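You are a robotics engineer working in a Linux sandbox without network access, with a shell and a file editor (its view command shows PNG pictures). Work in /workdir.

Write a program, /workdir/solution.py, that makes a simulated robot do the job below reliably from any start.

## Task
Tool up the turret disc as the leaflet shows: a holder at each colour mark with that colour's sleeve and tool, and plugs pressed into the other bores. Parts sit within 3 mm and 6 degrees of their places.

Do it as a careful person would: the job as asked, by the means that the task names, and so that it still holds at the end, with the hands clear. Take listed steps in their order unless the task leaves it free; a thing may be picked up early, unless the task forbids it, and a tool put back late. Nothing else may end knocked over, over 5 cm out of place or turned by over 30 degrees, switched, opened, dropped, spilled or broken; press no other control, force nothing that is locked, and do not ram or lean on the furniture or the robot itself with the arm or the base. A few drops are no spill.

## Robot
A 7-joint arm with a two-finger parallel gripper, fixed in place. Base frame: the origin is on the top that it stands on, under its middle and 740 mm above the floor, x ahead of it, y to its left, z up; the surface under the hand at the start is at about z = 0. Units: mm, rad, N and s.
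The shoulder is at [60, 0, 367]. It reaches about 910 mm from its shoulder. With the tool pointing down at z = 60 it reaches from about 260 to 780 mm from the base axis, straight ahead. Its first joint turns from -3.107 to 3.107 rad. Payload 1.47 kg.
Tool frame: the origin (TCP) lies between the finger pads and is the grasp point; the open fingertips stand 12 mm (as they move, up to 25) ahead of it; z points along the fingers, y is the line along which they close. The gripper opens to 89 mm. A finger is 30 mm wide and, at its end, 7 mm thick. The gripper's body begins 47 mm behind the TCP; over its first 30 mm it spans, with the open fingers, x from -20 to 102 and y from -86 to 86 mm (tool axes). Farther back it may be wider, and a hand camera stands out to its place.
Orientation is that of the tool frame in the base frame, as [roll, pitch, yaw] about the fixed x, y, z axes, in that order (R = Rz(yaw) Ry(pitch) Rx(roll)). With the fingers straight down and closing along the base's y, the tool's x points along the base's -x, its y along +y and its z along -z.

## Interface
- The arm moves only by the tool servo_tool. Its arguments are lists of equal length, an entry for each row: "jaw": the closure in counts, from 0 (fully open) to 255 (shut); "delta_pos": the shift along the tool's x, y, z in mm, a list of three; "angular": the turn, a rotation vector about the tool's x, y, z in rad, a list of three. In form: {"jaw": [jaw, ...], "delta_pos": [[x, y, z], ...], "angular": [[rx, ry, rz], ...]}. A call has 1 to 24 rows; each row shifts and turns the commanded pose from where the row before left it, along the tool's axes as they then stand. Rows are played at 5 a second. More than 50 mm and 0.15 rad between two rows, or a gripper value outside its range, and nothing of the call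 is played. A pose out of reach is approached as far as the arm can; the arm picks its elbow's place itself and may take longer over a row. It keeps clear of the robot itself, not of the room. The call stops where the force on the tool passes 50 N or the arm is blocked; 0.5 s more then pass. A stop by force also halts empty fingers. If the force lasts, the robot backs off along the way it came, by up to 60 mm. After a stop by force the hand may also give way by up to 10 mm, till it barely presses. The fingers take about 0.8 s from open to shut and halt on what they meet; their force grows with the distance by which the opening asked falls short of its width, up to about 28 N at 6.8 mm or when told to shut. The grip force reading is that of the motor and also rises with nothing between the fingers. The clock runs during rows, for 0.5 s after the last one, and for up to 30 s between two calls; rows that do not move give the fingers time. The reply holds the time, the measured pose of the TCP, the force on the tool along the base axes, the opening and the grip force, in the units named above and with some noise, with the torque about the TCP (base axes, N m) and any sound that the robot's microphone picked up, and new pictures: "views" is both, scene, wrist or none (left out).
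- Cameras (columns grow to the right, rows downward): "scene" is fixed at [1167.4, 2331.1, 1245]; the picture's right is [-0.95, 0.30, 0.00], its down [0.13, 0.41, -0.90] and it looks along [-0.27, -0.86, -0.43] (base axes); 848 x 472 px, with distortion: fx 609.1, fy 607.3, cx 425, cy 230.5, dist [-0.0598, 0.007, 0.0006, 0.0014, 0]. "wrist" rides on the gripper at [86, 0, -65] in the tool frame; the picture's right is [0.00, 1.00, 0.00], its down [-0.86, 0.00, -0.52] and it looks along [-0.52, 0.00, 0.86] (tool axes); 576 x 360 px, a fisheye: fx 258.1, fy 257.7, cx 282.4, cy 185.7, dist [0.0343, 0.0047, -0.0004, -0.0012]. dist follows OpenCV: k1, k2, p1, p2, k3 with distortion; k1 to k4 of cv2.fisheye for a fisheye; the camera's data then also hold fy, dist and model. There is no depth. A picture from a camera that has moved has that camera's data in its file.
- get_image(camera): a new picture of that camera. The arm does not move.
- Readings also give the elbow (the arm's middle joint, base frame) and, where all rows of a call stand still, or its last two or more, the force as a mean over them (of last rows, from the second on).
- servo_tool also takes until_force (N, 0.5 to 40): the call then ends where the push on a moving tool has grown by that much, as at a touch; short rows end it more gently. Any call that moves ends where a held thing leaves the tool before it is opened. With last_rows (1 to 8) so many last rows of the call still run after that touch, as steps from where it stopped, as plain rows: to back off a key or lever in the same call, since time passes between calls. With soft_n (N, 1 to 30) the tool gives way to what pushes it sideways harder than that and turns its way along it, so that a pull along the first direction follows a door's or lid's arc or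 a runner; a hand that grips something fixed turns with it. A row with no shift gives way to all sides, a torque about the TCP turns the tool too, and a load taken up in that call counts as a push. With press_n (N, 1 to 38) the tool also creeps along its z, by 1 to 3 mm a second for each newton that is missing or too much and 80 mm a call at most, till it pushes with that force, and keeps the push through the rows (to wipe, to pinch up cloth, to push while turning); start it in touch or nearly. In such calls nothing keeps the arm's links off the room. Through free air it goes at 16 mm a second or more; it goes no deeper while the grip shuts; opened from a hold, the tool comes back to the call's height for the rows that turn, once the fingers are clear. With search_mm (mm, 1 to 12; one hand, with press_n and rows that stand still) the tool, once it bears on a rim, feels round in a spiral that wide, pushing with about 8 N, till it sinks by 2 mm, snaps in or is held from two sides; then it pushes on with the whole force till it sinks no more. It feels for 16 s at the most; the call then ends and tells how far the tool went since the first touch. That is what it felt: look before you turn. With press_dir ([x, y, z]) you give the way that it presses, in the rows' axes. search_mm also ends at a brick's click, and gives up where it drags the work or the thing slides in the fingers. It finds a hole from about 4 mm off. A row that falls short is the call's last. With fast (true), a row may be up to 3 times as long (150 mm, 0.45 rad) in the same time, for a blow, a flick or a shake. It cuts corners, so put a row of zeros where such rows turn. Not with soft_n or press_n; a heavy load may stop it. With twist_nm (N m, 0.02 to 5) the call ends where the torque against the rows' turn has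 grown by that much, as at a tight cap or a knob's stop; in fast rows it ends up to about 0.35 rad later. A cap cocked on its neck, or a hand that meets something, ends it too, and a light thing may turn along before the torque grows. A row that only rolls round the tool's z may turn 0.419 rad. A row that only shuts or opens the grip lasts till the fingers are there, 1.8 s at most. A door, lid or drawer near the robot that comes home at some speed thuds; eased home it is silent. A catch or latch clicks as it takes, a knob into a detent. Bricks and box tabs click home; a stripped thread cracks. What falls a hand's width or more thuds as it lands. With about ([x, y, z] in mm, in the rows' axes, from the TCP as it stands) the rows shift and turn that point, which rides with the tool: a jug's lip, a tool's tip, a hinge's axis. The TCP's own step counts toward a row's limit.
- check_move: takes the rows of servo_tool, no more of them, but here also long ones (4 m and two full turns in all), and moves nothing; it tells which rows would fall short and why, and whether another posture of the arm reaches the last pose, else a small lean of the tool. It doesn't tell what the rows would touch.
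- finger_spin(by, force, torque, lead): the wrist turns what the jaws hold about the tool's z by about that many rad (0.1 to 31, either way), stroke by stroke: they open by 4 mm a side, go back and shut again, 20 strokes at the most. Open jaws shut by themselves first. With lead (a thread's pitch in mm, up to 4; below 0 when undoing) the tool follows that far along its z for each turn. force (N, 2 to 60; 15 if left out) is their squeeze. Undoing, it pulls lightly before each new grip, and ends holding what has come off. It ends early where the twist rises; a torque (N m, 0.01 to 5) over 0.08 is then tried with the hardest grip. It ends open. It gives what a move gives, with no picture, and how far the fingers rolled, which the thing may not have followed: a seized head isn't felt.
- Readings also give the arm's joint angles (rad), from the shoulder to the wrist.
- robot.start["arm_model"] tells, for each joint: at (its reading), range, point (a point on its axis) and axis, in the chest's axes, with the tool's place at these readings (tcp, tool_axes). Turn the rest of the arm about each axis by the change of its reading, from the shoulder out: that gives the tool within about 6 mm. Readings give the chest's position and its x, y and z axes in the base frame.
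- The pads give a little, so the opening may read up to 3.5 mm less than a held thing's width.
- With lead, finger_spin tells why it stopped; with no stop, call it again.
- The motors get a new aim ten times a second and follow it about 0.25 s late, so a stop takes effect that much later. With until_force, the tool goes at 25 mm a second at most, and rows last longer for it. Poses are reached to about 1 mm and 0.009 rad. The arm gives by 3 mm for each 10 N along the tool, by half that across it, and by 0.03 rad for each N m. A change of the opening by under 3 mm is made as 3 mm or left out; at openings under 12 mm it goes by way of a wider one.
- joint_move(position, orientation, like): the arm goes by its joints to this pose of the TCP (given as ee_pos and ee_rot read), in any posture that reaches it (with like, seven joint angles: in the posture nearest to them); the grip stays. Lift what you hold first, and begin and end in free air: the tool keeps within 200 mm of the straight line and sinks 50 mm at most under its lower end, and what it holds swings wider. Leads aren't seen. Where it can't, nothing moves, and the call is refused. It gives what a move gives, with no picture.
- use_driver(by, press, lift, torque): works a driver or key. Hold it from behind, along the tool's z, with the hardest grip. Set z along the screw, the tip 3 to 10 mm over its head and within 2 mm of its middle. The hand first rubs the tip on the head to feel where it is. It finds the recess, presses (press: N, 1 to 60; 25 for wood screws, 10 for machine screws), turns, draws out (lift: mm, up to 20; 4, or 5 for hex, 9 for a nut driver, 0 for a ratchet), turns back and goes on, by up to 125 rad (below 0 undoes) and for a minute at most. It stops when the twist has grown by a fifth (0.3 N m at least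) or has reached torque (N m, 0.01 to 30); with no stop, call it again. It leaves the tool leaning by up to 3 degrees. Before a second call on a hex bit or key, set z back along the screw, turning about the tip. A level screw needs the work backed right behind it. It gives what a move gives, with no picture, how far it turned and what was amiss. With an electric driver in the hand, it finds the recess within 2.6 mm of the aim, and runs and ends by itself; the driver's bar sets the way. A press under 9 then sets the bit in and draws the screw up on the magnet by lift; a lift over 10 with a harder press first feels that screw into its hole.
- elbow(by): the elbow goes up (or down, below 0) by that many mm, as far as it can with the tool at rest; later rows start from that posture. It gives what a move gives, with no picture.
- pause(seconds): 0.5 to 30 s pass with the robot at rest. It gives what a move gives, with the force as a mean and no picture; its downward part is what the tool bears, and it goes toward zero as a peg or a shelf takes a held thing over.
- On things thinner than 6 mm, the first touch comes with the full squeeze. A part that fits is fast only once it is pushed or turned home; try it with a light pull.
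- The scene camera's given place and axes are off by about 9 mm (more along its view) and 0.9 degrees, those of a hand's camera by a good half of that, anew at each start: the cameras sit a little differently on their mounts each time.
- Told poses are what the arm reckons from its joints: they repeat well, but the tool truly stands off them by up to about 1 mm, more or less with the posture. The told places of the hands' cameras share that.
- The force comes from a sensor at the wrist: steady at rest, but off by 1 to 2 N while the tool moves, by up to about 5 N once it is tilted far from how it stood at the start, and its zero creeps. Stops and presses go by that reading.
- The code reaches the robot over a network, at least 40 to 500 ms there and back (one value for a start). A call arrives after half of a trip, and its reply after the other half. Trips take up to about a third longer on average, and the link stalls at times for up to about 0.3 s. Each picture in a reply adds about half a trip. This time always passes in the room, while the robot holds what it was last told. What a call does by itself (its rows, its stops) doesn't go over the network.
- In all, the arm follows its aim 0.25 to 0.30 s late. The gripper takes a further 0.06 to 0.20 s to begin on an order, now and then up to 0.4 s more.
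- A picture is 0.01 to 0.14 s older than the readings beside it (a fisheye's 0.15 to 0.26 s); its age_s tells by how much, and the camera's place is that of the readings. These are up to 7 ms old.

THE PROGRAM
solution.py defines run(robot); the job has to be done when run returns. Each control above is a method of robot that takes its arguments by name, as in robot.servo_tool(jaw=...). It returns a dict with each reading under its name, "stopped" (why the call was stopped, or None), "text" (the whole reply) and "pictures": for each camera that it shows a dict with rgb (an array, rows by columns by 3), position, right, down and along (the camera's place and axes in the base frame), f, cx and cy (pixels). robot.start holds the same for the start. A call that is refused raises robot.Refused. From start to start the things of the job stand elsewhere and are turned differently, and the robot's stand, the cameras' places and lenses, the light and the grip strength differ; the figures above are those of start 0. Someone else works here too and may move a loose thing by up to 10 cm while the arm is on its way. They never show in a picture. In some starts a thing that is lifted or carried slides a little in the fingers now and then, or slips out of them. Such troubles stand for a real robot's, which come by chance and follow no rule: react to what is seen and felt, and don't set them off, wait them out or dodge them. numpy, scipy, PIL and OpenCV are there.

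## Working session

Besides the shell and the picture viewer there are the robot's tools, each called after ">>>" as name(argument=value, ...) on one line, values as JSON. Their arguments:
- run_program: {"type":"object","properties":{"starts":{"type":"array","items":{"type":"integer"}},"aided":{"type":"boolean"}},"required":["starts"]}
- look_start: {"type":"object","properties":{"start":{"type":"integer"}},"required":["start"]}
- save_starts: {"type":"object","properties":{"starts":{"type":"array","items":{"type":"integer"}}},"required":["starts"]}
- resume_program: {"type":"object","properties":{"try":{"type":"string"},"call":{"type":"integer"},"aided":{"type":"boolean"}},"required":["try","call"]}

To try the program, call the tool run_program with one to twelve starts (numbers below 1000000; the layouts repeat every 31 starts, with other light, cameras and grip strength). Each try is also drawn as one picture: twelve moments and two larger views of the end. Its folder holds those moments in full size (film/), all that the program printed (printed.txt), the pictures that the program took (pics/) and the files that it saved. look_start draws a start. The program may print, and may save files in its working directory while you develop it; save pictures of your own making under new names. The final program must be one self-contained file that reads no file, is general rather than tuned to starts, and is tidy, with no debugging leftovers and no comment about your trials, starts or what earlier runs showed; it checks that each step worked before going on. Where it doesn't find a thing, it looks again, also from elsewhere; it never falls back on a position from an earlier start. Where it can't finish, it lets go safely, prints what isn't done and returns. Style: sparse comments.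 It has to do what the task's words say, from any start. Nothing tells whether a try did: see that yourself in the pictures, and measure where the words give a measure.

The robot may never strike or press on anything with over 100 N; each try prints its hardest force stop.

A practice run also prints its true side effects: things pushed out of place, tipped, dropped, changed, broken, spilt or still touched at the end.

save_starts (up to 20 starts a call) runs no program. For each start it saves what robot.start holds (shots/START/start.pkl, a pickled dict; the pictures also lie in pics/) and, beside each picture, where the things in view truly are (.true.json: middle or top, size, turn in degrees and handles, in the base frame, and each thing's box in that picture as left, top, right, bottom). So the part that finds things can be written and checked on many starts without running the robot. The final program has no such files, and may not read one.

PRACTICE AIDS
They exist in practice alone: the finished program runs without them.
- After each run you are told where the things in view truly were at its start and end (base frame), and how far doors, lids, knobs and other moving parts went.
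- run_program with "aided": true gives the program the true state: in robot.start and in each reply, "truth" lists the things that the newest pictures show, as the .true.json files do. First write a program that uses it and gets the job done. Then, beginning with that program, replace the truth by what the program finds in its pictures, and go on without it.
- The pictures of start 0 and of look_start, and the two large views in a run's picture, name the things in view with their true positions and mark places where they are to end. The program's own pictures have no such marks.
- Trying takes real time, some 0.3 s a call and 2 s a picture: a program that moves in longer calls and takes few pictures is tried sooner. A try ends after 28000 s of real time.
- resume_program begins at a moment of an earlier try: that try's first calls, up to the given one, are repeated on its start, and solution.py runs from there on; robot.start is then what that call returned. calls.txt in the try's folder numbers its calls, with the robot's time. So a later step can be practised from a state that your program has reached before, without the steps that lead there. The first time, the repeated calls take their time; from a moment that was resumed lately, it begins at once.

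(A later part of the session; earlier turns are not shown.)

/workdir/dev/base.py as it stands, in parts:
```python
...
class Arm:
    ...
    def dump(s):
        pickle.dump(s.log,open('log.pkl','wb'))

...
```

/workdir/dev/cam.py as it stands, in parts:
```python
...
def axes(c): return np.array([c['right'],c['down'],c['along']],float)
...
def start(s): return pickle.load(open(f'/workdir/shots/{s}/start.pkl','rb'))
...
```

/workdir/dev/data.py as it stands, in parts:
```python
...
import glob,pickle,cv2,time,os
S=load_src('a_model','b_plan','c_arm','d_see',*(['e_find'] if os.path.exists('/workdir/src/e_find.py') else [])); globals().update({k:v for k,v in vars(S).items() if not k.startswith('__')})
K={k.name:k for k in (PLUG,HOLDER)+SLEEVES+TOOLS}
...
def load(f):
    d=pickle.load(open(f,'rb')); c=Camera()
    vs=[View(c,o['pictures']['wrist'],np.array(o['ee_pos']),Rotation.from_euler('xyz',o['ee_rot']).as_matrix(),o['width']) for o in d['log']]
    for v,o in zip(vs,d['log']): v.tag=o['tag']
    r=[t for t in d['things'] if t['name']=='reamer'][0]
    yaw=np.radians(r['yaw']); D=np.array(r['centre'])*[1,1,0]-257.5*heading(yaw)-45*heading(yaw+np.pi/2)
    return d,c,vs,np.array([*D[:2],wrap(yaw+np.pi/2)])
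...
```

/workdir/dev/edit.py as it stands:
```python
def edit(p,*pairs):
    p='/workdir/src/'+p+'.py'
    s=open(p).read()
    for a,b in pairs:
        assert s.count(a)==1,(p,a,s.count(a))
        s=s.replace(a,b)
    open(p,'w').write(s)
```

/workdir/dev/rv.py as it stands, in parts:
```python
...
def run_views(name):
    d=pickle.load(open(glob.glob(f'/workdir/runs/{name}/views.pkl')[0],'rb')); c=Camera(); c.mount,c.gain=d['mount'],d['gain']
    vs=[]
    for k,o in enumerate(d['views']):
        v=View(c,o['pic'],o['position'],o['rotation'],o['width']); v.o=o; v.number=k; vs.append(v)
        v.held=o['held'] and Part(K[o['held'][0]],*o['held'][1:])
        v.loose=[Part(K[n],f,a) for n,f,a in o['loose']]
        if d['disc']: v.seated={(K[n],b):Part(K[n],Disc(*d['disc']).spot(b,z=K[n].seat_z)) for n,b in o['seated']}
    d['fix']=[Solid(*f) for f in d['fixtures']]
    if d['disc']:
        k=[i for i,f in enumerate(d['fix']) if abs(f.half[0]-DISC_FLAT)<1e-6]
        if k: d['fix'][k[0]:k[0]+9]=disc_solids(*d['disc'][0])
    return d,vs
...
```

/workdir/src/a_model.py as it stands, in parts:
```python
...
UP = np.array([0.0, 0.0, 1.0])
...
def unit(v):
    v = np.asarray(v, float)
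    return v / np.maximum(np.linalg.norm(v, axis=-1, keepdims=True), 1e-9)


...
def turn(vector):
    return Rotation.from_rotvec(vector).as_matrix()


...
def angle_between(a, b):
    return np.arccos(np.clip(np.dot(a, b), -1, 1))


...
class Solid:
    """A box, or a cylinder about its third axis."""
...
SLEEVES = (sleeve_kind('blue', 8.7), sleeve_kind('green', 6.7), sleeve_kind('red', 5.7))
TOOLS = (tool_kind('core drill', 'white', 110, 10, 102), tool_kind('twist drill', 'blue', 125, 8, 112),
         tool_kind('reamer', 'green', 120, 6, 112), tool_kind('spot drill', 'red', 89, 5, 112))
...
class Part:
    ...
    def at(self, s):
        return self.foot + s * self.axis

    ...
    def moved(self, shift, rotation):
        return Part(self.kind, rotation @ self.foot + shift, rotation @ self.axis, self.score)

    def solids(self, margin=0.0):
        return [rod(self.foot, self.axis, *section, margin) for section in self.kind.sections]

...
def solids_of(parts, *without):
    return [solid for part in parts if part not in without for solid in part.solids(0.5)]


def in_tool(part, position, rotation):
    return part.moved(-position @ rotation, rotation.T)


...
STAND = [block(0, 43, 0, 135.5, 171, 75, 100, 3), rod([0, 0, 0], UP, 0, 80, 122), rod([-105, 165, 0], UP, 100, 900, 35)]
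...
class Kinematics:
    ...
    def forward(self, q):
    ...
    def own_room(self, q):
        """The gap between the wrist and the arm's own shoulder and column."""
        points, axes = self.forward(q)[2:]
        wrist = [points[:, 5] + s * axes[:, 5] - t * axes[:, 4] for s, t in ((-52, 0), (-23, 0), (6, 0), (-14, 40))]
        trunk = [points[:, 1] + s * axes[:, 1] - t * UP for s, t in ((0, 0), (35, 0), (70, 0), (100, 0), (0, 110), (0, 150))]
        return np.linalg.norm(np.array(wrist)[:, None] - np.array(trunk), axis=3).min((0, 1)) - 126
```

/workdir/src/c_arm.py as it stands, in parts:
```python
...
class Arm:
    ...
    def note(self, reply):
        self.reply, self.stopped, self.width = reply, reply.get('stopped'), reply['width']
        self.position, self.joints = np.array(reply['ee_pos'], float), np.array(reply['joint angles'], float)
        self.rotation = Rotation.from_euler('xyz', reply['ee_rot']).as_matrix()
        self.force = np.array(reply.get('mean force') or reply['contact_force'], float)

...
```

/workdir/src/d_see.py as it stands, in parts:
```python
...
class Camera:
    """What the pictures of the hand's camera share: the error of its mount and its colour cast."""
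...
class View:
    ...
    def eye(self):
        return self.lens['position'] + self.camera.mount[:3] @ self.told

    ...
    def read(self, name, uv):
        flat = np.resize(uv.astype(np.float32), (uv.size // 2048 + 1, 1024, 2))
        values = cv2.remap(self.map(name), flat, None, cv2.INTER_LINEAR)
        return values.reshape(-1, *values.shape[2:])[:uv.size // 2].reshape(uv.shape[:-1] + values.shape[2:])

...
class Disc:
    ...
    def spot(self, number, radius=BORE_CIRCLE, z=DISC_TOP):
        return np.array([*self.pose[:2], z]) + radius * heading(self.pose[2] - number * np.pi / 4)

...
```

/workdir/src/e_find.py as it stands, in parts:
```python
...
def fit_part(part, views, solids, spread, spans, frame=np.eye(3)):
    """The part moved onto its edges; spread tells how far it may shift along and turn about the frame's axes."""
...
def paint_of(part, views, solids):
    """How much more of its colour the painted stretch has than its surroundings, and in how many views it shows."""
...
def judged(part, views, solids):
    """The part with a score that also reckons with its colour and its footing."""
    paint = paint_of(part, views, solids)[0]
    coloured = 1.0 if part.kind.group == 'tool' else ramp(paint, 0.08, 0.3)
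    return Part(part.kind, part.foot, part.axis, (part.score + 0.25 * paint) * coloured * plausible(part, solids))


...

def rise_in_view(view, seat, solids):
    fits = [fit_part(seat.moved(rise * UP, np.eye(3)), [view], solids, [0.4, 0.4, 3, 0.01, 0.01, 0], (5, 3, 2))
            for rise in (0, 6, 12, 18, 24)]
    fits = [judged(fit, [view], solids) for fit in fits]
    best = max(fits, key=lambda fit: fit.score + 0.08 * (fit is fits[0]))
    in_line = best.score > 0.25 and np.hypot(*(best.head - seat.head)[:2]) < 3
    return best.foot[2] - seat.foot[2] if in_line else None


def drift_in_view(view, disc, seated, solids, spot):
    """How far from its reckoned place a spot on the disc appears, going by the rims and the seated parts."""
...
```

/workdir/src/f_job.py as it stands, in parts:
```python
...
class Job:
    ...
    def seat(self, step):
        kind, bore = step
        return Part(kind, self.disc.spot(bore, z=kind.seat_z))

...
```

```bash
cd /workdir/dev; python3 - <<'EOF'
from edit import edit
edit('e_find',('''def fit_part(part, views, solids, spread, spans, frame=np.eye(3)):
    """The part moved onto its edges; spread tells how far it may shift along and turn about the frame's axes."""
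    pivot = part.head
''','''def fit_part(part, views, solids, spread, spans, frame=np.eye(3), hinge=None):
    """The part moved onto its edges; spread tells how far it may shift along and turn about the frame's axes."""
    pivot = part.head if hinge is None else part.at(hinge)
'''))
EOF
cat > inh3.py <<'EOF'
from rv import *
data=pickle.load(open('held.pkl','rb'))
def view_of(o):
    c=Camera(); c.mount,c.gain=o['mount'],o['gain']; return View(c,o['pic'],o['position'],o['rotation'],o['width'])
def make(lat=0.4,sl0=1.5,t0=0.012,sl=2,tl=0.03,gain=0.1,enough=0.8,tp=0.4):
  def held_in_view(view, held):
    hinge = np.clip((15 * UP - held.foot) @ held.axis, *held.kind.grip)
    down = unit(-UP @ view.rotation * [1, 0, 1])
    frame = view.rotation @ np.column_stack([np.cross([0, 1, 0], down), [0, 1, 0], down])
    def fit(guess, slide, tilt, spans):
        part = fit_part(guess.moved(view.position, view.rotation), [view], (), [lat, 0.4, slide, 0.004, tilt, 0.004], spans, frame, hinge)
        part.score += 0.25 * paint_of(part, [view], ())[0] - tp * angle_between(part.axis, view.rotation @ held.axis)
        return in_tool(part, view.position, view.rotation)
    best = fit(held, sl0, t0, (5, 3, 2, 2))
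    if best.score < enough:
        pivot = held.at(hinge)
        guesses = [held.moved(pivot - R @ pivot + s * down, R) for s in (-3, 0, 3, 6, 10, 14, 18, 23)
                   for R in turn(np.outer([-0.3, -0.15, -0.06, 0, 0.06, 0.15, 0.3], [0, 1, 0]))]
        guesses = sorted((fit(guess, sl, tl, (6, 4)) for guess in guesses), key=lambda part: -part.score)
        slid = max((fit(guess, sl, tl, (3, 2, 2)) for guess in guesses[:5]), key=lambda part: part.score)
        if slid.score > best.score + gain: best = slid
    return best
  return held_in_view
def evaluate(f,show=2.2,kinds=None):
    E={}; last=None; t0=time.time()
    for o in data:
        k=K[o['kind']]
        if kinds and k.group not in kinds: continue
        v=view_of(o); key=(o['run'],tuple(o['first'][0]))
        if key!=last: held=Part(k,*o['first']); last=key
        seen=f(v,held)
        if seen.score>0.3: held=seen
        e=held.at(k.length/2)-o['centre']; tilt=np.degrees(np.arccos(np.clip((v.rotation@held.axis)[2],-1,1)))
        a=unit(held.axis*[1,0,1]); e=np.array([e@np.cross([0,1,0],a),e[1],e@a])
        E.setdefault(k.name if k.group=='tool' else k.group,[]).append([*e,tilt-o['tilt'],seen.score])
        if abs(e[0])>show or abs(e[2])>1.5*show or abs(tilt-o['tilt'])>2.5: print('   ',o['run'],o['k'],k.name,e.round(1),'tilt %.1f/%d'%(tilt,o['tilt']),'%.2f'%seen.score)
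    for n,e in E.items(): e=np.array(e); print('%12s'%n,len(e),'mean',e.mean(0),'sd',e.std(0))
    print('%.0fs'%(time.time()-t0),flush=True)
if __name__=='__main__':
    for a in sys.argv[1:]:
        print('##',a)
        evaluate({'old':held_in_view,'none':lambda v,h:Part(h.kind,h.foot,h.axis,1)}.get(a) or eval('make(%s)'%a),show=99 if a=='none' else 2.2)
EOF
(OMP_NUM_THREADS=1 python3 inh3.py none old > f1.txt &  OMP_NUM_THREADS=1 python3 inh3.py lat=0.4 lat=0.2 > f2.txt; wait); cat f1.txt f2.txt
```

```text
## none
    012_start11 104 tool holder [0.5 0.5 0.6] tilt 0.3/3 1.00
    015_start46 59 blue sleeve [-0.7 -1.   0.5] tilt 0.2/4 1.00
    015_start56 70 red sleeve [-1.3 -0.5  2.3] tilt 0.1/3 1.00
    015_start56 72 red sleeve [-1.1 -0.   1.5] tilt 3.7/1 1.00
    015_start56 89 reamer [-1.9 -0.4 -0.3] tilt 2.5/7 1.00
    015_start79 65 green sleeve [-0.3 -0.7 -0.7] tilt 0.2/5 1.00
    015_start79 66 green sleeve [-0.5 -1.2 -0.8] tilt 4.6/2 1.00
    015_start79 67 green sleeve [-0.5 -1.6 -0.9] tilt 4.7/2 1.00
    015_start85 89 red sleeve [-1.1 -0.6 -1.3] tilt 90.1/87 1.00
    015_start85 90 red sleeve [-0.6 -0.4 -1.1] tilt 91.5/88 1.00
    015_start85 124 twist drill [-1.9  0.1 -0. ] tilt 1.3/5 1.00
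        plug 146 mean [-0.18 -0.12  0.04 -0.13  1.  ] sd [0.88 0.4  0.8  0.48 0.  ]
      holder 142 mean [-0.03 -0.09  1.11 -0.41  1.  ] sd [0.88 0.45 4.05 0.7  0.  ]
      sleeve 75 mean [-0.49 -0.24 -0.09 -0.1   1.  ] sd [0.82 0.46 0.86 1.33 0.  ]
  core drill 18 mean [ 1.11 -0.12 -0.12 -0.13  1.  ] sd [0.82 0.46 0.32 0.48 0.  ]
 twist drill 19 mean [-0.44 -0.13  0.01 -0.1   1.  ] sd [0.81 0.29 0.34 0.88 0.  ]
      reamer 19 mean [-0.33 -0.11  0.03 -0.16  1.  ] sd [0.81 0.35 0.46 1.07 0.  ]
  spot drill 16 mean [-0.11 -0.14 -0.2   0.17  1.  ] sd [0.65 0.45 0.41 0.2  0.  ]
0s
## old
    012_start11 194 twist drill [ 5.   0.3 -7.9] tilt 0.8/0 0.93
    012_start11 195 twist drill [ 5.3  0.6 -7.5] tilt 0.2/1 0.94
    012_start11 196 twist drill [ 5.4  0.1 -7.7] tilt 0.6/1 0.86
    014_start5 54 tool holder [ 4.5  0.1 -3.2] tilt 8.0/1 0.80
    014_start5 55 tool holder [ 4.8 -0.2 -2.8] tilt 10.6/19 0.93
    014_start5 56 tool holder [ 4.1  0.1 -2.9] tilt 10.6/19 0.89
    014_start54 73 tool holder [ 2.2 -1.1 -2.7] tilt 0.0/1 0.74
    015_start56 86 reamer [ 7.3  0.5 -7.4] tilt 2.2/0 0.93
    015_start56 87 reamer [ 6.9  0.1 -8.1] tilt 0.3/2 0.93
    015_start56 88 reamer [ 7.   0.2 -7.5] tilt 0.4/3 0.92
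    015_start56 89 reamer [ 6.5  0.2 -7.6] tilt 0.2/7 0.62
    015_start64 95 twist drill [ 4.7 -0.5 -6. ] tilt 5.7/1 0.88
    015_start78 54 tool holder [ 2.6 -1.1 -1.8] tilt 0.6/1 0.79
    015_start79 60 blue sleeve [ 2.2  0.  -0.2] tilt 0.3/1 0.88
    015_start83 55 tool holder [ 2.7  0.3 -2.9] tilt 0.5/1 0.76
    015_start83 56 tool holder [ 2.6  0.2 -3.2] tilt 0.1/1 0.73
    015_start83 57 tool holder [ 2.8 -0.7 -2.3] tilt 0.4/1 0.67
    015_start85 72 tool holder [ 2.7  0.1 -2.8] tilt 0.8/1 0.80
    015_start85 73 tool holder [ 2.5 -0.2 -2.1] tilt 0.1/1 0.78
    015_start85 74 tool holder [ 2.2 -0.3 -2.4] tilt 0.8/1 0.77
    015_start85 89 red sleeve [ 2.8 -1.3  1.9] tilt 88.4/87 0.91
    015_start85 90 red sleeve [ 3.2 -1.1  2.1] tilt 89.8/88 0.93
    015_start85 109 red sleeve [ 5.4 -0.2 -0.7] tilt 5.8/1 0.85
    015_start85 110 red sleeve [ 5.2 -0.1 -0.5] tilt 0.2/6 0.93
    015_start85 111 red sleeve [ 5.   0.2 -0.5] tilt 0.2/6 0.93
    015_start85 112 red sleeve [ 5.3 -0.5 -0.5] tilt 1.1/7 0.70
    015_start85 121 twist drill [  7.7  -0.8 -11.3] tilt 1.1/0 0.89
    015_start85 122 twist drill [  7.   -0.5 -10.8] tilt 0.2/1 0.89
    015_start85 123 twist drill [  7.4  -0.3 -11.1] tilt 0.3/1 0.81
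    015_start85 124 twist drill [ 6.7 -0.2 -9.2] tilt 0.6/5 0.77
    015_start85 128 reamer [  7.6  -0.6 -11.2] tilt 1.1/0 0.89
    015_start85 129 reamer [  7.3  -0.9 -10.7] tilt 0.1/1 0.89
    015_start85 130 reamer [  7.4  -0.2 -11.5] tilt 0.3/1 0.86
        plug 146 mean [ 0.17 -0.07 -0.29 -0.14  0.87] sd [0.73 0.71 0.57 0.58 0.08]
      holder 142 mean [ 0.65 -0.04 -0.98 -0.33  0.73] sd [1.07 0.68 1.18 1.33 0.07]
      sleeve 75 mean [ 0.19 -0.15 -0.13 -0.36  0.86] sd [1.47 0.66 0.56 1.43 0.06]
  core drill 18 mean [-0.73 -0.24  0.16  0.21  0.68] sd [0.78 0.54 1.12 0.73 0.06]
 twist drill 19 mean [ 2.37 -0.11 -3.78  0.05  0.86] sd [3.32 0.52 4.58 1.57 0.04]
      reamer 19 mean [ 2.49 -0.02 -3.38 -0.42  0.85] sd [3.61 0.46 4.54 1.8  0.07]
  spot drill 16 mean [ 0.01 -0.11 -0.2   0.19  0.87] sd [0.59 0.56 0.38 0.3  0.04]
105s
## lat=0.4
    012_start11 196 twist drill [  1.1   0.  -20.3] tilt 4.5/1 0.83
    014_start5 54 tool holder [ 5.3  0.1 -3.3] tilt 9.6/1 0.80
    014_start5 55 tool holder [ 5.6 -0.2 -3.2] tilt 8.9/19 0.92
    014_start5 56 tool holder [ 5.   0.1 -3.1] tilt 8.9/19 0.89
    015_start46 59 blue sleeve [-0.9 -0.8  0.8] tilt 0.9/4 0.74
    015_start56 89 reamer [-0.3  0.4 -0.1] tilt 10.5/7 0.64
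    015_start79 22 blanking plug [ 2.3  0.1 -1. ] tilt 0.2/0 0.83
    015_start83 55 tool holder [ 2.5  0.3 -2.7] tilt 0.3/1 0.76
    015_start83 56 tool holder [ 2.5  0.2 -3.1] tilt 0.1/1 0.73
    015_start83 57 tool holder [ 2.6 -0.7 -2.1] tilt 0.4/1 0.67
    015_start85 72 tool holder [ 2.2 -0.2 -2.4] tilt 0.3/1 0.75
    015_start85 89 red sleeve [-2.  -0.6 -1.1] tilt 90.3/87 0.62
    015_start85 90 red sleeve [ 0.2 -0.9  0.2] tilt 92.6/88 0.74
        plug 146 mean [-0.1  -0.08 -0.04 -0.12  0.85] sd [0.81 0.7  0.57 0.51 0.09]
      holder 142 mean [ 0.44 -0.03 -0.81 -0.3   0.72] sd [1.07 0.69 1.21 1.59 0.07]
      sleeve 75 mean [-0.31 -0.13 -0.1  -0.17  0.84] sd [0.79 0.65 0.85 0.99 0.07]
  core drill 18 mean [ 0.45 -0.22 -0.26  0.25  0.66] sd [0.69 0.52 1.32 0.62 0.06]
 twist drill 19 mean [-0.18 -0.01 -0.87  0.27  0.81] sd [0.81 0.45 4.67 1.02 0.07]
      reamer 19 mean [-0.13  0.1  -0.08  0.43  0.82] sd [0.68 0.44 0.65 0.8  0.07]
  spot drill 16 mean [-0.01 -0.11 -0.19  0.22  0.87] sd [0.61 0.55 0.4  0.31 0.04]
63s
## lat=0.2
    012_start11 196 twist drill [  1.   -0.  -19.9] tilt 4.5/1 0.82
    014_start3 79 core drill [ 0.2 -0.7  3.8] tilt 2.5/0 0.71
    014_start5 55 tool holder [ 2.1 -0.2 -2.6] tilt 15.6/19 0.88
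    014_start5 56 tool holder [ 1.5  0.1 -2.5] tilt 15.4/19 0.86
    015_start46 59 blue sleeve [-0.9 -0.8  0.8] tilt 0.9/4 0.74
    015_start56 66 green sleeve [ 0.6 -0.  -3.4] tilt 0.3/0 0.79
    015_start56 89 reamer [-0.3  0.4 -0. ] tilt 10.6/7 0.64
    015_start79 22 blanking plug [ 2.3  0.1 -1. ] tilt 0.2/0 0.83
    015_start85 89 red sleeve [-2.2 -0.6 -1.3] tilt 90.2/87 0.61
    015_start85 90 red sleeve [-1.7 -0.4 -1. ] tilt 91.8/88 0.62
        plug 146 mean [-0.16 -0.07  0.01 -0.12  0.84] sd [0.87 0.68 0.64 0.49 0.09]
      holder 142 mean [ 0.08 -0.03 -0.25 -0.22  0.69] sd [0.87 0.69 1.26 0.82 0.07]
      sleeve 75 mean [-0.36 -0.12 -0.11 -0.19  0.83] sd [0.86 0.64 1.04 0.94 0.07]
  core drill 18 mean [ 0.4  -0.22  0.29  0.46  0.66] sd [0.64 0.52 1.89 0.88 0.06]
 twist drill 19 mean [-0.24 -0.02 -0.77  0.29  0.81] sd [0.82 0.45 4.61 1.   0.07]
      reamer 19 mean [-0.16  0.1  -0.04  0.44  0.82] sd [0.7  0.44 0.69 0.82 0.07]
  spot drill 16 mean [-0.03 -0.12 -0.18  0.22  0.87] sd [0.62 0.55 0.42 0.32 0.04]
63s
```

```bash
cd /workdir/dev; python3 - <<'EOF'
from edit import edit
s=open('/workdir/src/e_find.py').read()
a=s.index('def held_in_view'); b=s.index('def rise_in_view')
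s=s[:a]+'''def held_in_view(view, held):
    """A held part, in the tool frame, as a view shows it. It can only have slid down or turned between the pads."""
    hinge = np.clip((15 * UP - held.foot) @ held.axis, *held.kind.grip)
    down = unit(-UP @ view.rotation * [1, 0, 1])
    frame = view.rotation @ np.column_stack([np.cross([0, 1, 0], down), [0, 1, 0], down])

    def fit(guess, slide, tilt, spans):
        spread = [0.25, 0.4, slide, 0.004, tilt, 0.004]
        part = fit_part(guess.moved(view.position, view.rotation), [view], (), spread, spans, frame, hinge)
        part.score += 0.25 * paint_of(part, [view], ())[0] - 0.4 * angle_between(part.axis, view.rotation @ held.axis)
        return in_tool(part, view.position, view.rotation)

    best = fit(held, 1.2, 0.012, (5, 3, 2, 2))
    if best.score < 0.8:
        pivot, tilts = held.at(hinge), turn(np.outer([-0.3, -0.15, -0.06, 0, 0.06, 0.15, 0.3], [0, 1, 0]))
        guesses = [held.moved(pivot - R @ pivot + s * down, R) for s in (-3, 0, 3, 6, 10, 14, 18, 23) for R in tilts]
        guesses = sorted((fit(guess, 2, 0.03, (6, 4)) for guess in guesses), key=lambda part: -part.score)
        slid = max((fit(guess, 2, 0.03, (3, 2, 2)) for guess in guesses[:5]), key=lambda part: part.score)
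        if slid.score > best.score + 0.1:
            best = slid
    return best


'''+s[b:]
open('/workdir/src/e_find.py','w').write(s)
EOF
cat > rise1.py <<'EOF'
# collect views in which a seated part is checked
from rv import *
import re
out=[]
for r in sorted(glob.glob('/workdir/runs/01[4-9]_*/views.pkl')):
    name=r.split('/')[-2]; d,vs=run_views(name); step=None
    for l in open(r.replace('views.pkl','log.txt')):
        m=re.search(r'== STEP (.*) (\d)',l)
        if m: step=(m[1],int(m[2]))
        m=re.search(r'seen proud (\S+) v(\d+)',l)
        if m:
            v=vs[int(m[2])]; k=K[step[0]]; seat=Disc(*d['disc']).spot(step[1],z=k.seat_z+k.length/2)
            ts=[t for t in v.o['truth'] if t['name']==k.name and np.hypot(*(seat-t['centre'])[:2])<6]
            out.append(dict(run=name,k=v.number,o=v.o,mount=d['mount'],gain=d['gain'],step=step,disc=d['disc'],fix=[(f.centre,f.axes,f.half,f.round,f.margin) for f in d['fix']],
                true=ts[0]['centre'][2]-seat[2] if ts else None,got=m[1]))
print(len(out)); pickle.dump(out,open('rise.pkl','wb'))
for o in out:
    if o['true'] is None or o['got']=='None' or abs(float(o['got'])-o['true'])>2 or o['true']>2: print(o['run'],o['k'],o['step'],o['true'],o['got'],bool(o['o']['held']))
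EOF
OMP_NUM_THREADS=1 python3 rise1.py
cat > rise2.py <<'EOF'
from rv import *
data=pickle.load(open('rise.pkl','rb')); R={}
def fits_of(view,seat,solids):
    fits = [fit_part(seat.moved(rise * UP, np.eye(3)), [view], solids, [0.4, 0.4, 3, 0.01, 0.01, 0], (5, 3, 2)) for rise in (0, 6, 12, 18, 24)]
    js = [judged(fit, [view], solids) for fit in fits]
    i=max(range(5),key=lambda i:js[i].score+0.08*(i==0))
    return fits[i].score,paint_of(fits[i],[view],solids)[0],js[i].score,js[i].foot[2]-seat.foot[2]
for o in data:
    c=Camera(); c.mount,c.gain=o['mount'],o['gain']; e=o['o']; v=View(c,e['pic'],e['position'],e['rotation'],e['width']); disc=Disc(*o['disc'])
    seated={(K[n],b):Part(K[n],disc.spot(b,z=K[n].seat_z)) for n,b in e['seated']}
    k=K[o['step'][0]]; b=o['step'][1]; part=Part(k,disc.spot(b,z=k.seat_z)); sol=[Solid(*f) for f in o['fix']]+solids_of(seated.values())+STAND
    if o['true'] is None or e['held']: continue
    drift=drift_in_view(v,disc,seated,sol+part.solids(),part.head)
    R.setdefault((k.name if k.group=='tool' else k.group,'+'),[]).append(fits_of(v,part.moved(drift,np.eye(3)),sol))
    colour=[cn for cn,n in disc.marks.items() if n==b]
    if colour and k.group!='tool':
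        nxt=[q for q in SLEEVES+TOOLS if q.colour==colour[0] and q.mouth_z==k.seat_z+k.length]
        for q in nxt:
            p2=Part(q,disc.spot(b,z=q.seat_z)+drift)
            R.setdefault((q.name if q.group=='tool' else q.group,'-'),[]).append(fits_of(v,p2,sol+part.solids(0.5)))
for key in sorted(R):
    a=np.array(R[key]); print(key,len(a),'edge',np.percentile(a[:,0],[0,10,50,90,100]),'paint',np.percentile(a[:,1],[0,10,50,90,100]),'judged',np.percentile(a[:,2],[0,10,50,90,100]))
EOF
OMP_NUM_THREADS=1 python3 rise2.py
```

```text
121
015_start113 41 ('tool holder', 0) 0.0 -2.1 False
015_start113 46 ('tool holder', 2) 0.0 -2.2 False
015_start113 51 ('tool holder', 4) 0.0 -2.3 False
015_start113 56 ('tool holder', 6) 0.0 -2.4 False
015_start56 56 ('tool holder', 6) 0.0 -2.3 False
015_start56 89 ('reamer', 2) None 23.3 True
015_start64 55 ('tool holder', 0) 0.0 -2.3 False
015_start64 65 ('tool holder', 4) 0.0 -2.2 False
015_start78 51 ('tool holder', 4) 0.0 -2.4 False
015_start78 57 ('tool holder', 6) 0.0 -2.3 False
015_start79 29 ('blanking plug', 5) 5.0 2.2 True
015_start79 51 ('tool holder', 4) 0.0 -2.3 False
015_start83 26 ('blanking plug', 3) 4.0 4.0 True
015_start83 42 ('tool holder', 0) 0.0 -2.1 False
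015_start83 52 ('tool holder', 4) 0.0 -2.4 False
015_start83 58 ('tool holder', 6) 13.0 10.5 True
015_start83 59 ('tool holder', 6) 0.0 -2.2 False
015_start85 112 ('red sleeve', 0) 16.0 15.2 True
015_start85 124 ('twist drill', 4) 28.5 22.1 True
015_start85 131 ('reamer', 2) None -2.4 False
('core drill', '+') 5 edge [0.4  0.4  0.45 0.48 0.49] paint [0.03 0.06 0.15 0.2  0.24] judged [0.41 0.43 0.49 0.52 0.53]
('core drill', '-') 9 edge [0.04 0.04 0.1  0.13 0.22] paint [-0.05 -0.02  0.04  0.09  0.1 ] judged [0.05 0.06 0.11 0.15 0.22]
('holder', '+') 36 edge [0.37 0.51 0.58 0.65 0.69] paint [0.33 0.4  0.51 0.67 0.7 ] judged [0.51 0.61 0.72 0.8  0.83]
('plug', '+') 36 edge [0.84 0.84 0.88 0.89 0.89] paint [0.88 0.89 0.92 0.94 0.95] judged [1.06 1.07 1.11 1.12 1.12]
('reamer', '+') 4 edge [0.48 0.5  0.57 0.62 0.64] paint [0.02 0.04 0.1  0.11 0.11] judged [0.48 0.51 0.6  0.65 0.66]
('reamer', '-') 9 edge [0.05 0.1  0.21 0.3  0.36] paint [-0.01 -0.01  0.06  0.12  0.16] judged [0.07 0.1  0.25 0.32 0.39]
('sleeve', '+') 23 edge [0.52 0.59 0.63 0.72 0.73] paint [0.82 0.82 0.86 0.91 0.96] judged [0.74 0.8  0.85 0.94 0.96]
('sleeve', '-') 27 edge [0.09 0.11 0.19 0.25 0.26] paint [-0.01 -0.01 -0.    0.    0.  ] judged [0. 0. 0. 0. 0.]
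('spot drill', '+') 5 edge [0.46 0.48 0.57 0.69 0.7 ] paint [0.02 0.02 0.03 0.08 0.09] judged [0.48 0.5  0.59 0.7  0.71]
('spot drill', '-') 5 edge [0.11 0.11 0.17 0.29 0.33] paint [-0.02 -0.02  0.07  0.1   0.12] judged [0.14 0.14 0.17 0.3  0.34]
('twist drill', '+') 5 edge [0.49 0.49 0.59 0.62 0.63] paint [-0.06 -0.05  0.07  0.1   0.11] judged [0.47 0.47 0.61 0.64 0.65]
('twist drill', '-') 9 edge [0.14 0.15 0.23 0.28 0.33] paint [0.03 0.04 0.06 0.1  0.13] judged [0.15 0.16 0.24 0.32 0.35]
```

```bash
cd /workdir; grep -h "heard" runs/01[2-5]_*/log.txt | cut -c1-160; grep -n "swing off\|miss\|!!" runs/015_*/log.txt | grep -v "cannot be gripped" | cut -c1-330; grep -h "pick yaw\|put  yaw" runs/01[45]_*/log.txt | sed 's/.* c \([0-9.]*\) q \[\([^]]*\)\].*/\1 \2/' | awk '{ if ($3>1.2 || $3<-0.8 || $6>1.5 || $6<-1.5 || $7<-0.5 || $4>1 || $4<-1) print}'
```

```text
  71  158.9     stop:  ['heard: snap'] [437.1 -16.   93.5] F [-6.2 -0.1 13.5] w 28.0
 107  235.0     stop:  ['heard: snap'] [361.9  58.  102.3] F [-8.9 -2.8 22.6] w 0.0
 128  276.8     stop:  ['heard: snap'] [437.1 132.1  93.4] F [-5.5 -2.1 13.4] w 27.6
 162  348.3     stop:  ['heard: snap'] [510.7  57.7 102. ] F [-10.2  -1.2  21.8] w 0.0
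  66  150.4     stop:  ['heard: snap'] [ 197.4 -320.5   93.4] F [-3.   4.7 13.2] w 27.7
  94  203.0     stop:  ['heard: snap'] [ 197.4 -215.5   92.9] F [-2.4  5.  13.5] w 27.7
  61  135.2     stop:  ['heard: snap'] [ 297.5 -270.2   93.4] F [-3.5  2.3 13. ] w 28.1
  89  185.2     stop:  ['heard: snap'] [ 297.9 -166.1   93. ] F [-4.   2.9 13.6] w 27.8
 117  231.9     stop:  ['heard: snap'] [ 403.6 -166.3   93.9] F [-5.5  2.7 13.5] w 28.1
 146  279.9     stop:  ['heard: snap'] [ 403.1 -270.8   93.1] F [-5.2  3.5 13.2] w 27.8
  60  142.4     stop:  ['heard: snap'] [ 447.8 -220.7   93.6] F [-5.6  3.2 12.9] w 27.5
  88  195.0     stop:  ['heard: snap'] [ 448.6 -115.9   93.1] F [-5.7  1.6 13.6] w 27.5
 125  269.2     stop:  ['heard: snap'] [ 552.8 -116.3  102.3] F [-9.4  2.6 19.8] w 0.0
 153  322.2     stop:  ['heard: snap'] [ 552.8 -221.   102.3] F [-10.9   4.7  21.8] w 0.0
  65  149.6     stop:  ['heard: snap'] [367.2 -16.6 102.4] F [-7.2  0.8 22.2] w 0.0
  87  188.2     stop:  ['heard: snap'] [292.   58.   93.1] F [-4.8 -0.7 13.6] w 27.6
 119  252.8     stop:  ['heard: snap'] [366.7 131.6  93.3] F [-5.3 -1.6 14.2] w 28.1
 154  320.7     stop:  ['heard: snap'] [439.8  56.8 102.3] F [-10.1  -1.4  22.1] w 0.0
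  62  129.1     stop:  ['heard: snap'] [ 348.  -271.1   93.6] F [-4.3  2.4 13.6] w 27.5
  88  177.4     stop:  ['heard: snap'] [ 346.9 -165.3   93.3] F [-4.8  3.1 13.2] w 27.9
 117  228.5     stop:  ['heard: snap'] [ 452.7 -166.3   93.5] F [-0.3  0.   0.3] w 42.5
 149  286.7     stop:  ['heard: snap'] [ 452.6 -271.1  102.2] F [-9.   6.1 21.4] w 0.0
  87  179.4     stop:  ['heard: snap'] [320.  197.5  92.9] F [-4.6 -2.5 13.5] w 27.6
 115  226.0     stop:  ['heard: snap'] [216.3 198.4  93.8] F [-3.6 -3.4 13.9] w 27.9
  66  140.2     stop:  ['heard: snap'] [  20.6 -401.6  102.2] F [ 2.1 10.1 22.1] w 0.0
 135  276.1     stop:  ['heard: snap'] [  94.  -328.2   93. ] F [-1.8  5.9 13.2] w 27.6
 163  323.6     stop:  ['heard: snap'] [ 168.1 -402.6   93.1] F [-2.   5.9 13.2] w 27.1
 191  369.9     stop:  ['heard: snap'] [  94.2 -477.1   92.7] F [ 0.4  5.9 12.4] w 28.1
  61  142.1     stop:  ['heard: snap'] [367.5 -16.   92.2] F [-5.6  0.2 13.8] w 27.6
 141  300.9     stop:  ['heard: snap'] [292.5  58.2  93.4] F [-4.5 -1.3 13.5] w 27.6
 169  351.8     stop:  ['heard: snap'] [367.  132.7  93. ] F [-4.2 -2.  12.8] w 28.0
  58  139.4     stop:  ['heard: snap'] [367.2 -16.2  92.7] F [-4.3 -0.  12.8] w 27.9
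  88  192.6     stop:  ['heard: snap'] [292.3  58.3  92. ] F [-4.5 -1.7 13.9] w 27.6
 115  244.9     stop:  ['heard: snap'] [366.7 132.   92.1] F [-5.  -3.  13.5] w 27.6
 148  311.0     stop:  ['heard: snap'] [439.7  58.5 102.3] F [-9.2 -1.2 22.5] w 0.0
  67  154.2     stop:  ['heard: snap'] [ 198.  -321.5   93.8] F [-2.2  4.8 12.8] w 27.6
  97  208.1     stop:  ['heard: snap'] [ 198.5 -217.    93.6] F [-3.8  4.1 14.3] w 27.6
 123  255.2     stop:  ['heard: snap'] [ 303.8 -217.1   94. ] F [-4.2  4.4 13.8] w 27.6
 157  320.4     stop:  ['heard: snap'] [ 302.5 -321.5  102.3] F [-6.   7.9 22.4] w 0.0
  66  161.5     stop:  ['heard: snap'] [366.2 -16.6 102.4] F [-9.1  1.6 22.6] w 0.0
  90  202.1     stop:  ['heard: snap'] [292.2  58.   93.5] F [-4.8 -0.3 13.9] w 28.1
 116  252.9     stop:  ['heard: snap'] [366.7 132.5  93.5] F [-5.4 -0.7 12.9] w 28.1
 150  319.3     stop:  ['heard: snap'] [440.   57.4 102.1] F [-10.3  -1.8  22.2] w 0.0
  59  138.9     stop:  ['heard: snap'] [437.2 -16.4 102.3] F [-9.   0.  22.2] w 0.0
  88  188.3     stop:  ['heard: snap'] [363.6  57.5 102.4] F [-7.9 -1.7 22.4] w 0.0
 116  237.4     stop:  ['heard: snap'] [437.3 131.7 102.3] F [-8.6 -3.8 22.2] w 0.0
 144  285.2     stop: stopped in row 14: the force on the tool changed by as much as was asked; the commanded pose now lies on the r ['heard: snap'] [511.6  57.
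  61  148.1     stop:  ['heard: snap'] [ 449.6 -220.8   93.4] F [-5.   2.3 13.1] w 28.0
  95  212.8     stop:  ['heard: snap'] [ 448.7 -116.   102.2] F [-9.6  2.5 23.3] w 0.0
 116  250.2     stop:  ['heard: snap'] [ 554.1 -115.8   91.9] F [-7.1  1.6 13.4] w 27.6
 149  320.3     stop:  ['heard: snap'] [ 554.1 -220.6  102.3] F [-9.8  4.3 20.1] w 0.0
  77  177.8     stop:  ['heard: snap'] [ 198.9 -319.6  102.3] F [-4.   7.7 22.1] w 0.0
  99  213.3     stop:  ['heard: snap'] [ 198.2 -215.7   93.3] F [-2.6  3.6 14. ] w 27.7
 129  266.8     stop:  ['heard: snap'] [ 303.1 -215.7   93.6] F [-4.3  3.1 13.1] w 28.0
 164  332.0     stop:  ['heard: snap'] [ 303.6 -320.1  102.3] F [-5.9  7.  22.1] w 0.0
  58  131.9     stop:  ['heard: snap'] [365.8 -15.1  92.9] F [-5.   2.6 13. ] w 27.9
  95  197.6     stop:  ['heard: snap'] [292.2  57.4 101.4] F [-7.7 -2.6 22.2] w 0.0
 125  258.0     stop:  ['heard: snap'] [366.4 131.7 101.4] F [-9.1 -1.9 21.9] w 0.0
 154  310.0     stop:  ['heard: snap'] [440.8  57.5 101.1] F [-9.9 -0.9 22.1] w 0.0
  69  149.4     stop:  ['heard: snap'] [319.4 196.8  93. ] F [-4.7 -0.9 14. ] w 28.1
 102  207.1     stop:  ['heard: snap'] [215.6 197.1  92.8] F [-2.3 -3.7 14.9] w 28.1
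 131  255.6     stop:  ['heard: snap'] [215.7 302.   93.8] F [-2.5 -5.3 13.6] w 27.5
 166  317.4     stop:  ['heard: snap'] [319.8 301.5 102.4] F [-4.8 -6.9 22.7] w 0.0
  66  162.7     stop:  ['heard: snap'] [  19.6 -400.9   93. ] F [ 0.5  6.1 13.2] w 28.1
  94  216.3     stop:  ['heard: snap'] [  93.3 -327.9   94.9] F [-0.8  5.9 13.5] w 28.1
 169  387.5     stop:  ['heard: snap'] [ 167.7 -401.6   93. ] F [-2.   6.6 13.3] w 28.1
 196  443.4     stop:  ['heard: snap'] [  94.  -474.4   92.6] F [-0.9  7.2 13.1] w 27.5
 529 1104.7     stop:  ['heard: thud'] [  41.3 -357.7  226.4] F [0.1 0.5 0. ] w 26.0
runs/015_start113/log.txt:205: 336  654.6     swing off [ 2.  -0.8 -1.6  2.2  2.1 -1.1 -2.1] [ 0.  -0.2  0.   2.7 -0.   0.6  0. ]
runs/015_start56/log.txt:169: 252  507.2     swing off [ 0.1  0.2 -1.6  2.8 -2.6 -0.4  2.8] [-0.   0.1 -1.4  2.8 -2.8 -0.3  3. ]
runs/015_start56/log.txt:189: 323  635.5     swing off [ 1.8 -0.6 -1.4  2.5  2.4 -1.  -0.1] [ 0.1 -0.6  0.   2.9 -0.1  0.9  2.2]
runs/015_start64/log.txt:107: 155  331.3   !! pick the tool holder is not where it was
runs/015_start64/log.txt:108: 155  331.3   !! fit the tool holder is not where it was
runs/015_start78/log.txt:110: 177  356.1     swing off [-0.7 -0.  -0.3  2.5 -0.   0.7 -1. ] [-1.1 -0.   0.   2.5 -0.   0.7 -1. ]
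runs/015_start78/log.txt:190: 287  559.4   !! pick the green sleeve is not in the fingers
runs/015_start78/log.txt:191: 287  559.4   !! fit the green sleeve is not in the fingers
runs/015_start79/log.txt:176: 248  482.0     swing off [ 0.5  0.6 -2.2  2.4 -2.6 -1.2  2.8] [ 0.8  0.4 -2.3  2.4 -2.8 -1.1  3. ]
runs/015_start79/log.txt:179: 275  520.1     swing off [ 1.8  0.7 -1.7  2.4 -2.3 -1.   2.2] [ 0.4 -0.5 -0.   2.9  0.   0.8 -0. ]
runs/015_start83/log.txt:198: 314  561.4     miss [-17.7 -18.8 -10.8] q [ 2.6  -1.62 -1.18  2.55  1.8  -1.65 -3.06] time: 561.4 | ee_pos: [285.6, 192.8, 227.1] | ee_rot: [3.082, -0.179, 1.953] | contact_force: [1.3, 0.7, -0.7] | moment: [-0.11, 0.19, 0.05] | width: 27.5 | grasp_force: 28.2 | joint angles: [2.599, -1.616, -1.176,
runs/015_start83/log.txt:199: 314  561.4   !! expect_at the arm fell short
runs/015_start83/log.txt:200: 314  561.4   !! swing the arm fell short
runs/015_start83/log.txt:201: 314  561.4   !! fit the arm fell short
runs/015_start85/log.txt:67: 112  252.8   !! pick the blanking plug is not where it was
runs/015_start85/log.txt:68: 112  252.8   !! fit the blanking plug is not where it was
runs/015_start85/log.txt:246: 407  878.6     swing off [-2.   0.7  1.2  2.8 -0.1 -1.6 -0.9] [-2.1  1.   1.3  2.8 -0.1 -1.6 -1.2]
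runs/015_start85/log.txt:249: 413  889.3     miss [ 0.8 -0.1 -9.8] q [-2.29  1.92  0.82  2.59 -0.3  -1.39 -1.62] time: 889.3 | ee_pos: [311.6, -337.6, 38.4] | ee_rot: [-3.138, -1.063, -0.932] | contact_force: [0.3, -0.3, -0.3] | moment: [-0.01, -0.02, 0.0] | width: 42.8 | grasp_force: 0.0 | joint angles: [-2.286, 1.918, 0.822, 2
runs/015_start85/log.txt:250: 413  889.3   !! expect_at the arm fell short
runs/015_start85/log.txt:251: 415  893.8   !! pick the arm fell short
runs/015_start85/log.txt:252: 415  893.8   !! fit the arm fell short
runs/015_start85/log.txt:346: 561 1171.2   !! fit no reamer is to be seen
0.1 -0.5  1.4  0.   0.7  0.   0.9 -0. 
0.1 -0.   1.4  0.   0.6 -0.   1.1  0. 
0.1 -0.5  1.3  0.   0.8  0.   0.8 -0. 
0.1 -0.3  1.4 -0.   0.6 -0.   0.9  0. 
2.6 -2.1  0.3  0.   2.7 -2.7 -0.1  1.4
2.8 -1.8  0.2  0.1  2.8 -2.7 -0.1  1.8
0.5 -1.6  0.8 -0.   2.7 -0.  -1.  -0. 
0.4 -0.1  1.5 -0.   0.5 -0.2  0.7  0.5
0.1 -0.5  1.3 -0.   0.8 -0.   0.4  0. 
0.7 -0.6  0.4  0.   2.8 -0.3 -0.6 -0.1
0.4 -0.2  1.3 -0.   0.8 -0.   0.9  0. 
3.2 -0.8  0.3 -0.3  2.7 -2.7 -0.2 -0.5
3.2 -0.8  0.3 -0.3  2.7 -2.7 -0.2 -0.5
3.3 -0.8  0.3 -0.3  2.7 -2.7 -0.2 -0.5
3.2 -0.8  0.3 -0.3  2.7 -2.7 -0.2 -0.5
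3.2 -0.8  0.3 -0.3  2.7 -2.7 -0.2 -0.5
3.2 -0.8  0.3 -0.3  2.7 -2.7 -0.2 -0.5
3.1 -1.2  0.2 -0.4  2.8 -2.4 -0.1  2.5
8.6 -0.9  0.3  0.2  2.8  2.7 -0.2  0. 
8.4 -0.9  0.3  0.2  2.8  2.7 -0.2  0. 
8.5 -0.9  0.3  0.2  2.8  2.7 -0.2  0. 
8.6 -0.9  0.3  0.2  2.8  2.7 -0.2  0. 
8.1 -0.9  0.3  0.2  2.8  2.7 -0.2  0. 
8.3 -0.9  0.3  0.2  2.8  2.7 -0.2  0. 
0.1 -0.1  1.4 -0.   0.7 -0.   0.8  0.1
1.0 -0.3  1.4 -0.3  0.7 -0.4  0.8  1.3
0.5 -0.4  0.5 -0.1  2.7  0.  -0.7  0.1
1.4  0.2  1.6 -0.2  0.6 -0.6  1.8  2.5
0.2 -1.6  0.8  0.   2.7 -0.  -1.  -0. 
2.7 -1.2  0.3 -0.1  2.8  2.7 -0.1 -1.7
2.6 -1.   0.3 -0.   2.7  2.7 -0.1 -1.4
9.7 -0.8  0.3  0.2  2.8  2.7 -0.2  0. 
2.5 -0.3  0.2  0.   2.8  2.7 -0.1 -0.4
0.1 -0.5  1.4  0.   0.7  0.   0.9 -0. 
3.1 -1.2  0.2 -0.4  2.8 -2.4 -0.1  2.5
7.8 -0.9  0.3  0.2  2.8  2.7 -0.2  0. 
2.2  0.5  0.3 -0.1  2.8 -2.7 -0.1  0. 
0.3 -0.   1.6 -0.2  0.5  0.   0.8  0.4
0.4 -0.2  1.3 -0.   0.7 -0.   0.9  0. 
1.2 -0.4  1.5 -0.2  0.6 -0.2  0.6 -2.4
0.4 -0.2  1.3 -0.   0.8 -0.   0.9  0. 
3.5 -0.8  0.3 -0.3  2.7 -2.7 -0.2 -0.5
3.1 -1.2  0.2 -0.4  2.8 -2.4 -0.1  2.5
9.7 -0.9  0.3  0.2  2.8  2.7 -0.2  0.1
0.1  0.9  1.3  0.   0.8  0.   1.1 -0. 
2.5  0.1  0.3  0.   2.7  2.7 -0.1 -0.9
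2.4 -2.   1.7  0.7  2.5 -0.3 -1.5 -1.3
0.5 -0.9  0.8  0.   2.6 -0.  -1.  -0. 
```

```bash
cd /workdir; sed -n 196,212p runs/015_start113/log.txt | cut -c1-250; ls runs/015_start113; awk '$1+0>=316 && $1+0<=345' runs/015_start113/calls.txt | cut -c1-420
```

```text
 306  610.2   seen proud -0.6 v67
 306  610.2 fit done 154s
 306  610.2 == STEP red sleeve 0
 306  610.2 pick red sleeve f[186.4 -85.9   6. ] a[0. 0. 1.] s0.98 
        held red sleeve f[-2.3  0.  54.3] a[ 0.07   0.    -0.998] s0.00 short 0.5 cost 3.3 
        pick yaw -145 tz [-0.1 -0.  -1. ] w 35 lift 26 c 2.5 q [-0.3  0.2  0.   2.8  2.7 -0.1 -0.4] out [0.2 0.1 1. ] away [0. 0. 1.] 
        put  yaw -0 tz [ 0.1 -0.  -1. ] w 35 lift 35 c 0.5 q [ 0.   0.   0.   2.7 -0.   0.3  0. ] out [0. 0. 1.] away [0. 0. 1.]
 313  621.9   refit v68 red sleeve [-1.4 -0.9  0. ] ang 0.0 0.88
 316  626.8   refit v69 red sleeve [-0.1 -0.3  0. ] ang 0.0 0.53
 336  654.6     swing off [ 2.  -0.8 -1.6  2.2  2.1 -1.1 -2.1] [ 0.  -0.2  0.   2.7 -0.   0.6  0. ]
 337  655.7   held v70 dfoot [-0.8 -0.5  0.1] dhead [-0.6 -0.5  0.1] ang -0.4 0.83 w 27.6 0s
 337  655.7   drift v70 [-0.3  0.  -0.7]
 339  659.9   held v71 dfoot [0.1 0.1 0.2] dhead [0.1 0.1 0.2] ang 0.1 0.88 w 27.6 0s
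 339  659.9   drift v71 [-0.3 -0.2 -0.8]
 342  665.2   inserted foot [-0.4 -0.3 -0.1] F [ 0.5  0.3 -0.1]
 345  670.9   drift v72 [-0.6 -0.2 -0.6]
 345  670.9   seen proud -0.0 v72
calls.txt
film
film.png
log.txt
pics
printed.txt
solution.py
views.pkl
316 626.8 s servo_tool
317 628.6 s servo_tool
318 630.5 s servo_tool
319 633.6 s servo_tool
320 635.1 s joint_move
321 636.9 s joint_move
322 638.2 s servo_tool
323 639.3 s servo_tool
324 640.4 s servo_tool
325 641.5 s servo_tool
326 642.6 s servo_tool
327 644.1 s servo_tool
328 645.2 s servo_tool
329 646.3 s servo_tool
330 647.6 s servo_tool
331 648.7 s servo_tool
332 650.2 s servo_tool
333 651.3 s servo_tool
334 652.4 s servo_tool
335 653.5 s servo_tool
336 654.6 s servo_tool
337 655.7 s servo_tool
338 658.8 s servo_tool
339 659.9 s servo_tool
340 660.9 s servo_tool
341 661.9 s servo_tool
342 665.2 s servo_tool
343 666.9 s servo_tool
344 669.8 s servo_tool
345 670.9 s servo_tool
```

```bash
cd /workdir; cat src/a_model.py src/b_plan.py src/c_arm.py > solution.py; cat >> solution.py <<'EOF'

import pickle
def run(robot):
    np.set_printoptions(suppress=True, linewidth=250, precision=2)
    st = pickle.load(open('/workdir/dev/start113.pkl','rb'))
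    for k in ('arm_model','chest position'): robot.start.setdefault(k, st[k])
    arm = Arm(robot); goal = np.array([0,-0.2,0,2.7,0,0.6,0.])
    print('at', arm.joints, arm.position)
    def go(q):
        P,R = arm.kin.forward(q[None])[:2]
        try:
            arm.note(robot.joint_move(position=P[0].tolist(), orientation=Rotation.from_matrix(R[0]).as_euler('xyz').tolist(), like=q.tolist()))
            print('ok  ', q, P[0], R[0][:,2], '->', arm.joints, 'own %.0f'%arm.kin.own_room(q[None])[0]); return True
        except robot.Refused as e:
            print('REF ', q, P[0], R[0][:,2], 'own %.0f'%arm.kin.own_room(q[None])[0], str(e)[:400]); return False
    for q in np.linspace(arm.joints, goal, 5)[1:]:
        if not go(q): break
    for q in np.linspace(arm.joints, goal, 9)[1:]:
        go(q)
EOF
python3 - <<'EOF'
import pickle
d=pickle.load(open('/workdir/runs/015_start113/views.pkl','rb')); pickle.dump(d['start'],open('/workdir/dev/start113.pkl','wb'))
print(d['start'].keys())
EOF
```

```text
dict_keys(['stopped', 'text', 'time', 'ee_pos', 'ee_rot', 'contact_force', 'moment', 'width', 'grasp_force', 'joint angles', 'elbow', 'chest position', 'chest axes', 'truth', 'arm_model'])
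```

>>> resume_program(try="015_start113", call=319, aided=true)

```text
start 113: the program ran to its end; ended at 639 s after 10 calls; force stops 4, the hardest at 80 N; side effects: disc red sleeve is still touched; disc reamer is still touched; picture: runs/016_start113/film.png
truly, at the start (base frame, mm): tool holder middle [539.0, 301.0, 36.0], turned 148.0 degrees; red sleeve middle [186.0, -87.0, 25.0], turned -135.0 degrees; spot drill middle [255.0, -117.0, 51.0], turned -135.0 degrees; tool holder middle [451.0, 197.0, 36.0], turned 34.0 degrees; green sleeve middle [147.0, -126.0, 25.0], turned -135.0 degrees; reamer middle [216.0, -156.0, 66.0], turned -135.0 degrees; tool holder middle [675.0, 170.0, 36.0], turned 173.0 degrees; twist drill middle [177.0, -195.0, 69.0], turned -135.0 degrees; tool holder middle [584.0, 152.0, 42.0], turned -135.0 degrees; core drill middle [138.0, -234.0, 61.0], turned -135.0 degrees; blanking plug middle [576.0, 412.0, 12.0], turned -97.0 degrees; blanking plug middle [354.0, 408.0, 12.0], turned 165.0 degrees; blanking plug middle [400.0, 343.0, 12.0], turned -11.0 degrees; blanking plug middle [320.0, 209.0, 12.0], turned -100.0 degrees; leaflet middle [547.0, -173.0, 133.0], turned -154.0 degrees
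truly, at the end (base frame, mm): tool holder middle [314.0, 6.0, 66.0], turned 79.0 degrees; red sleeve middle [209.0, -148.0, 101.0], turned -83.0 degrees; spot drill middle [255.0, -117.0, 51.0], turned -135.0 degrees; tool holder middle [314.0, 110.0, 66.0], turned 50.0 degrees; green sleeve middle [314.0, 5.0, 93.0], turned -166.0 degrees; reamer middle [221.0, -161.0, 67.0], turned -145.0 degrees; tool holder middle [419.0, 110.0, 66.0], turned 102.0 degrees; blue sleeve middle [314.0, 110.0, 93.0], turned -44.0 degrees; twist drill middle [177.0, -195.0, 69.0], turned -135.0 degrees; tool holder middle [419.0, 6.0, 66.0], turned -104.0 degrees; core drill middle [138.0, -234.0, 61.0], turned -135.0 degrees; blanking plug middle [366.0, 132.0, 66.0], turned -118.0 degrees; blanking plug middle [366.0, -16.0, 66.0], turned 105.0 degrees; blanking plug middle [292.0, 58.0, 66.0], turned -41.0 degrees; blanking plug middle [440.0, 58.0, 66.0], turned -159.0 degrees; leaflet middle [547.0, -173.0, 133.0], turned -154.0 degrees
at [-0.68 -0.1   0.23  2.82  3.04 -0.45 -0.97] [186.  -85.4 137.5]
ok   [-0.51 -0.12  0.17  2.79  2.28 -0.18 -0.73] [ 287.51 -181.65  156.59] [ 0.27 -0.26 -0.93] -> [-0.47 -0.12  0.08  2.85  2.63 -0.32 -0.9 ] own 72
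REF  [-0.34 -0.15  0.11  2.76  1.52  0.08 -0.49] [ 414.43 -143.31  192.41] [ 0.5  -0.05 -0.86] own 78 it found no way there; nothing moved
ok   [-0.41 -0.13  0.07  2.83  2.3  -0.2  -0.79] [ 265.51 -173.34  148.16] [ 0.22 -0.25 -0.94] -> [-0.42 -0.14  0.05  2.88  2.56 -0.3  -0.95] own 67
ok   [-0.35 -0.14  0.06  2.81  1.97 -0.09 -0.68] [ 329.68 -176.64  164.1 ] [ 0.38 -0.21 -0.9 ] -> [-0.38 -0.15  0.04  2.91  2.49 -0.29 -0.93] own 65
ok   [-0.29 -0.15  0.05  2.79  1.64  0.03 -0.56] [ 386.54 -153.97  180.09] [ 0.47 -0.1  -0.88] -> [-0.28 -0.18 -0.03  2.94  2.41 -0.29 -0.9 ] own 68
REF  [-0.24 -0.16  0.04  2.78  1.31  0.14 -0.45] [ 426.21 -113.41  192.29] [ 0.48  0.04 -0.88] own 76 it found no way there; nothing moved
REF  [-0.18 -0.17  0.03  2.76  0.99  0.26 -0.34] [444.08 -66.82 198.47] [ 0.42  0.15 -0.9 ] own 89 it found no way there; nothing moved
REF  [-0.12 -0.18  0.02  2.74  0.66  0.37 -0.23] [441.63 -26.66 198.67] [ 0.29  0.19 -0.94] own 107 it found no way there; nothing moved
REF  [-0.06 -0.19  0.01  2.72  0.33  0.49 -0.11] [425.7   -2.84 195.41] [ 0.15  0.14 -0.98] own 122 it found no way there; nothing moved
REF  [ 0.  -0.2  0.   2.7  0.   0.6  0. ] [406.42  -0.17 193.23] [ 0.04  0.   -1.  ] own 132 it found no way there; nothing moved
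```

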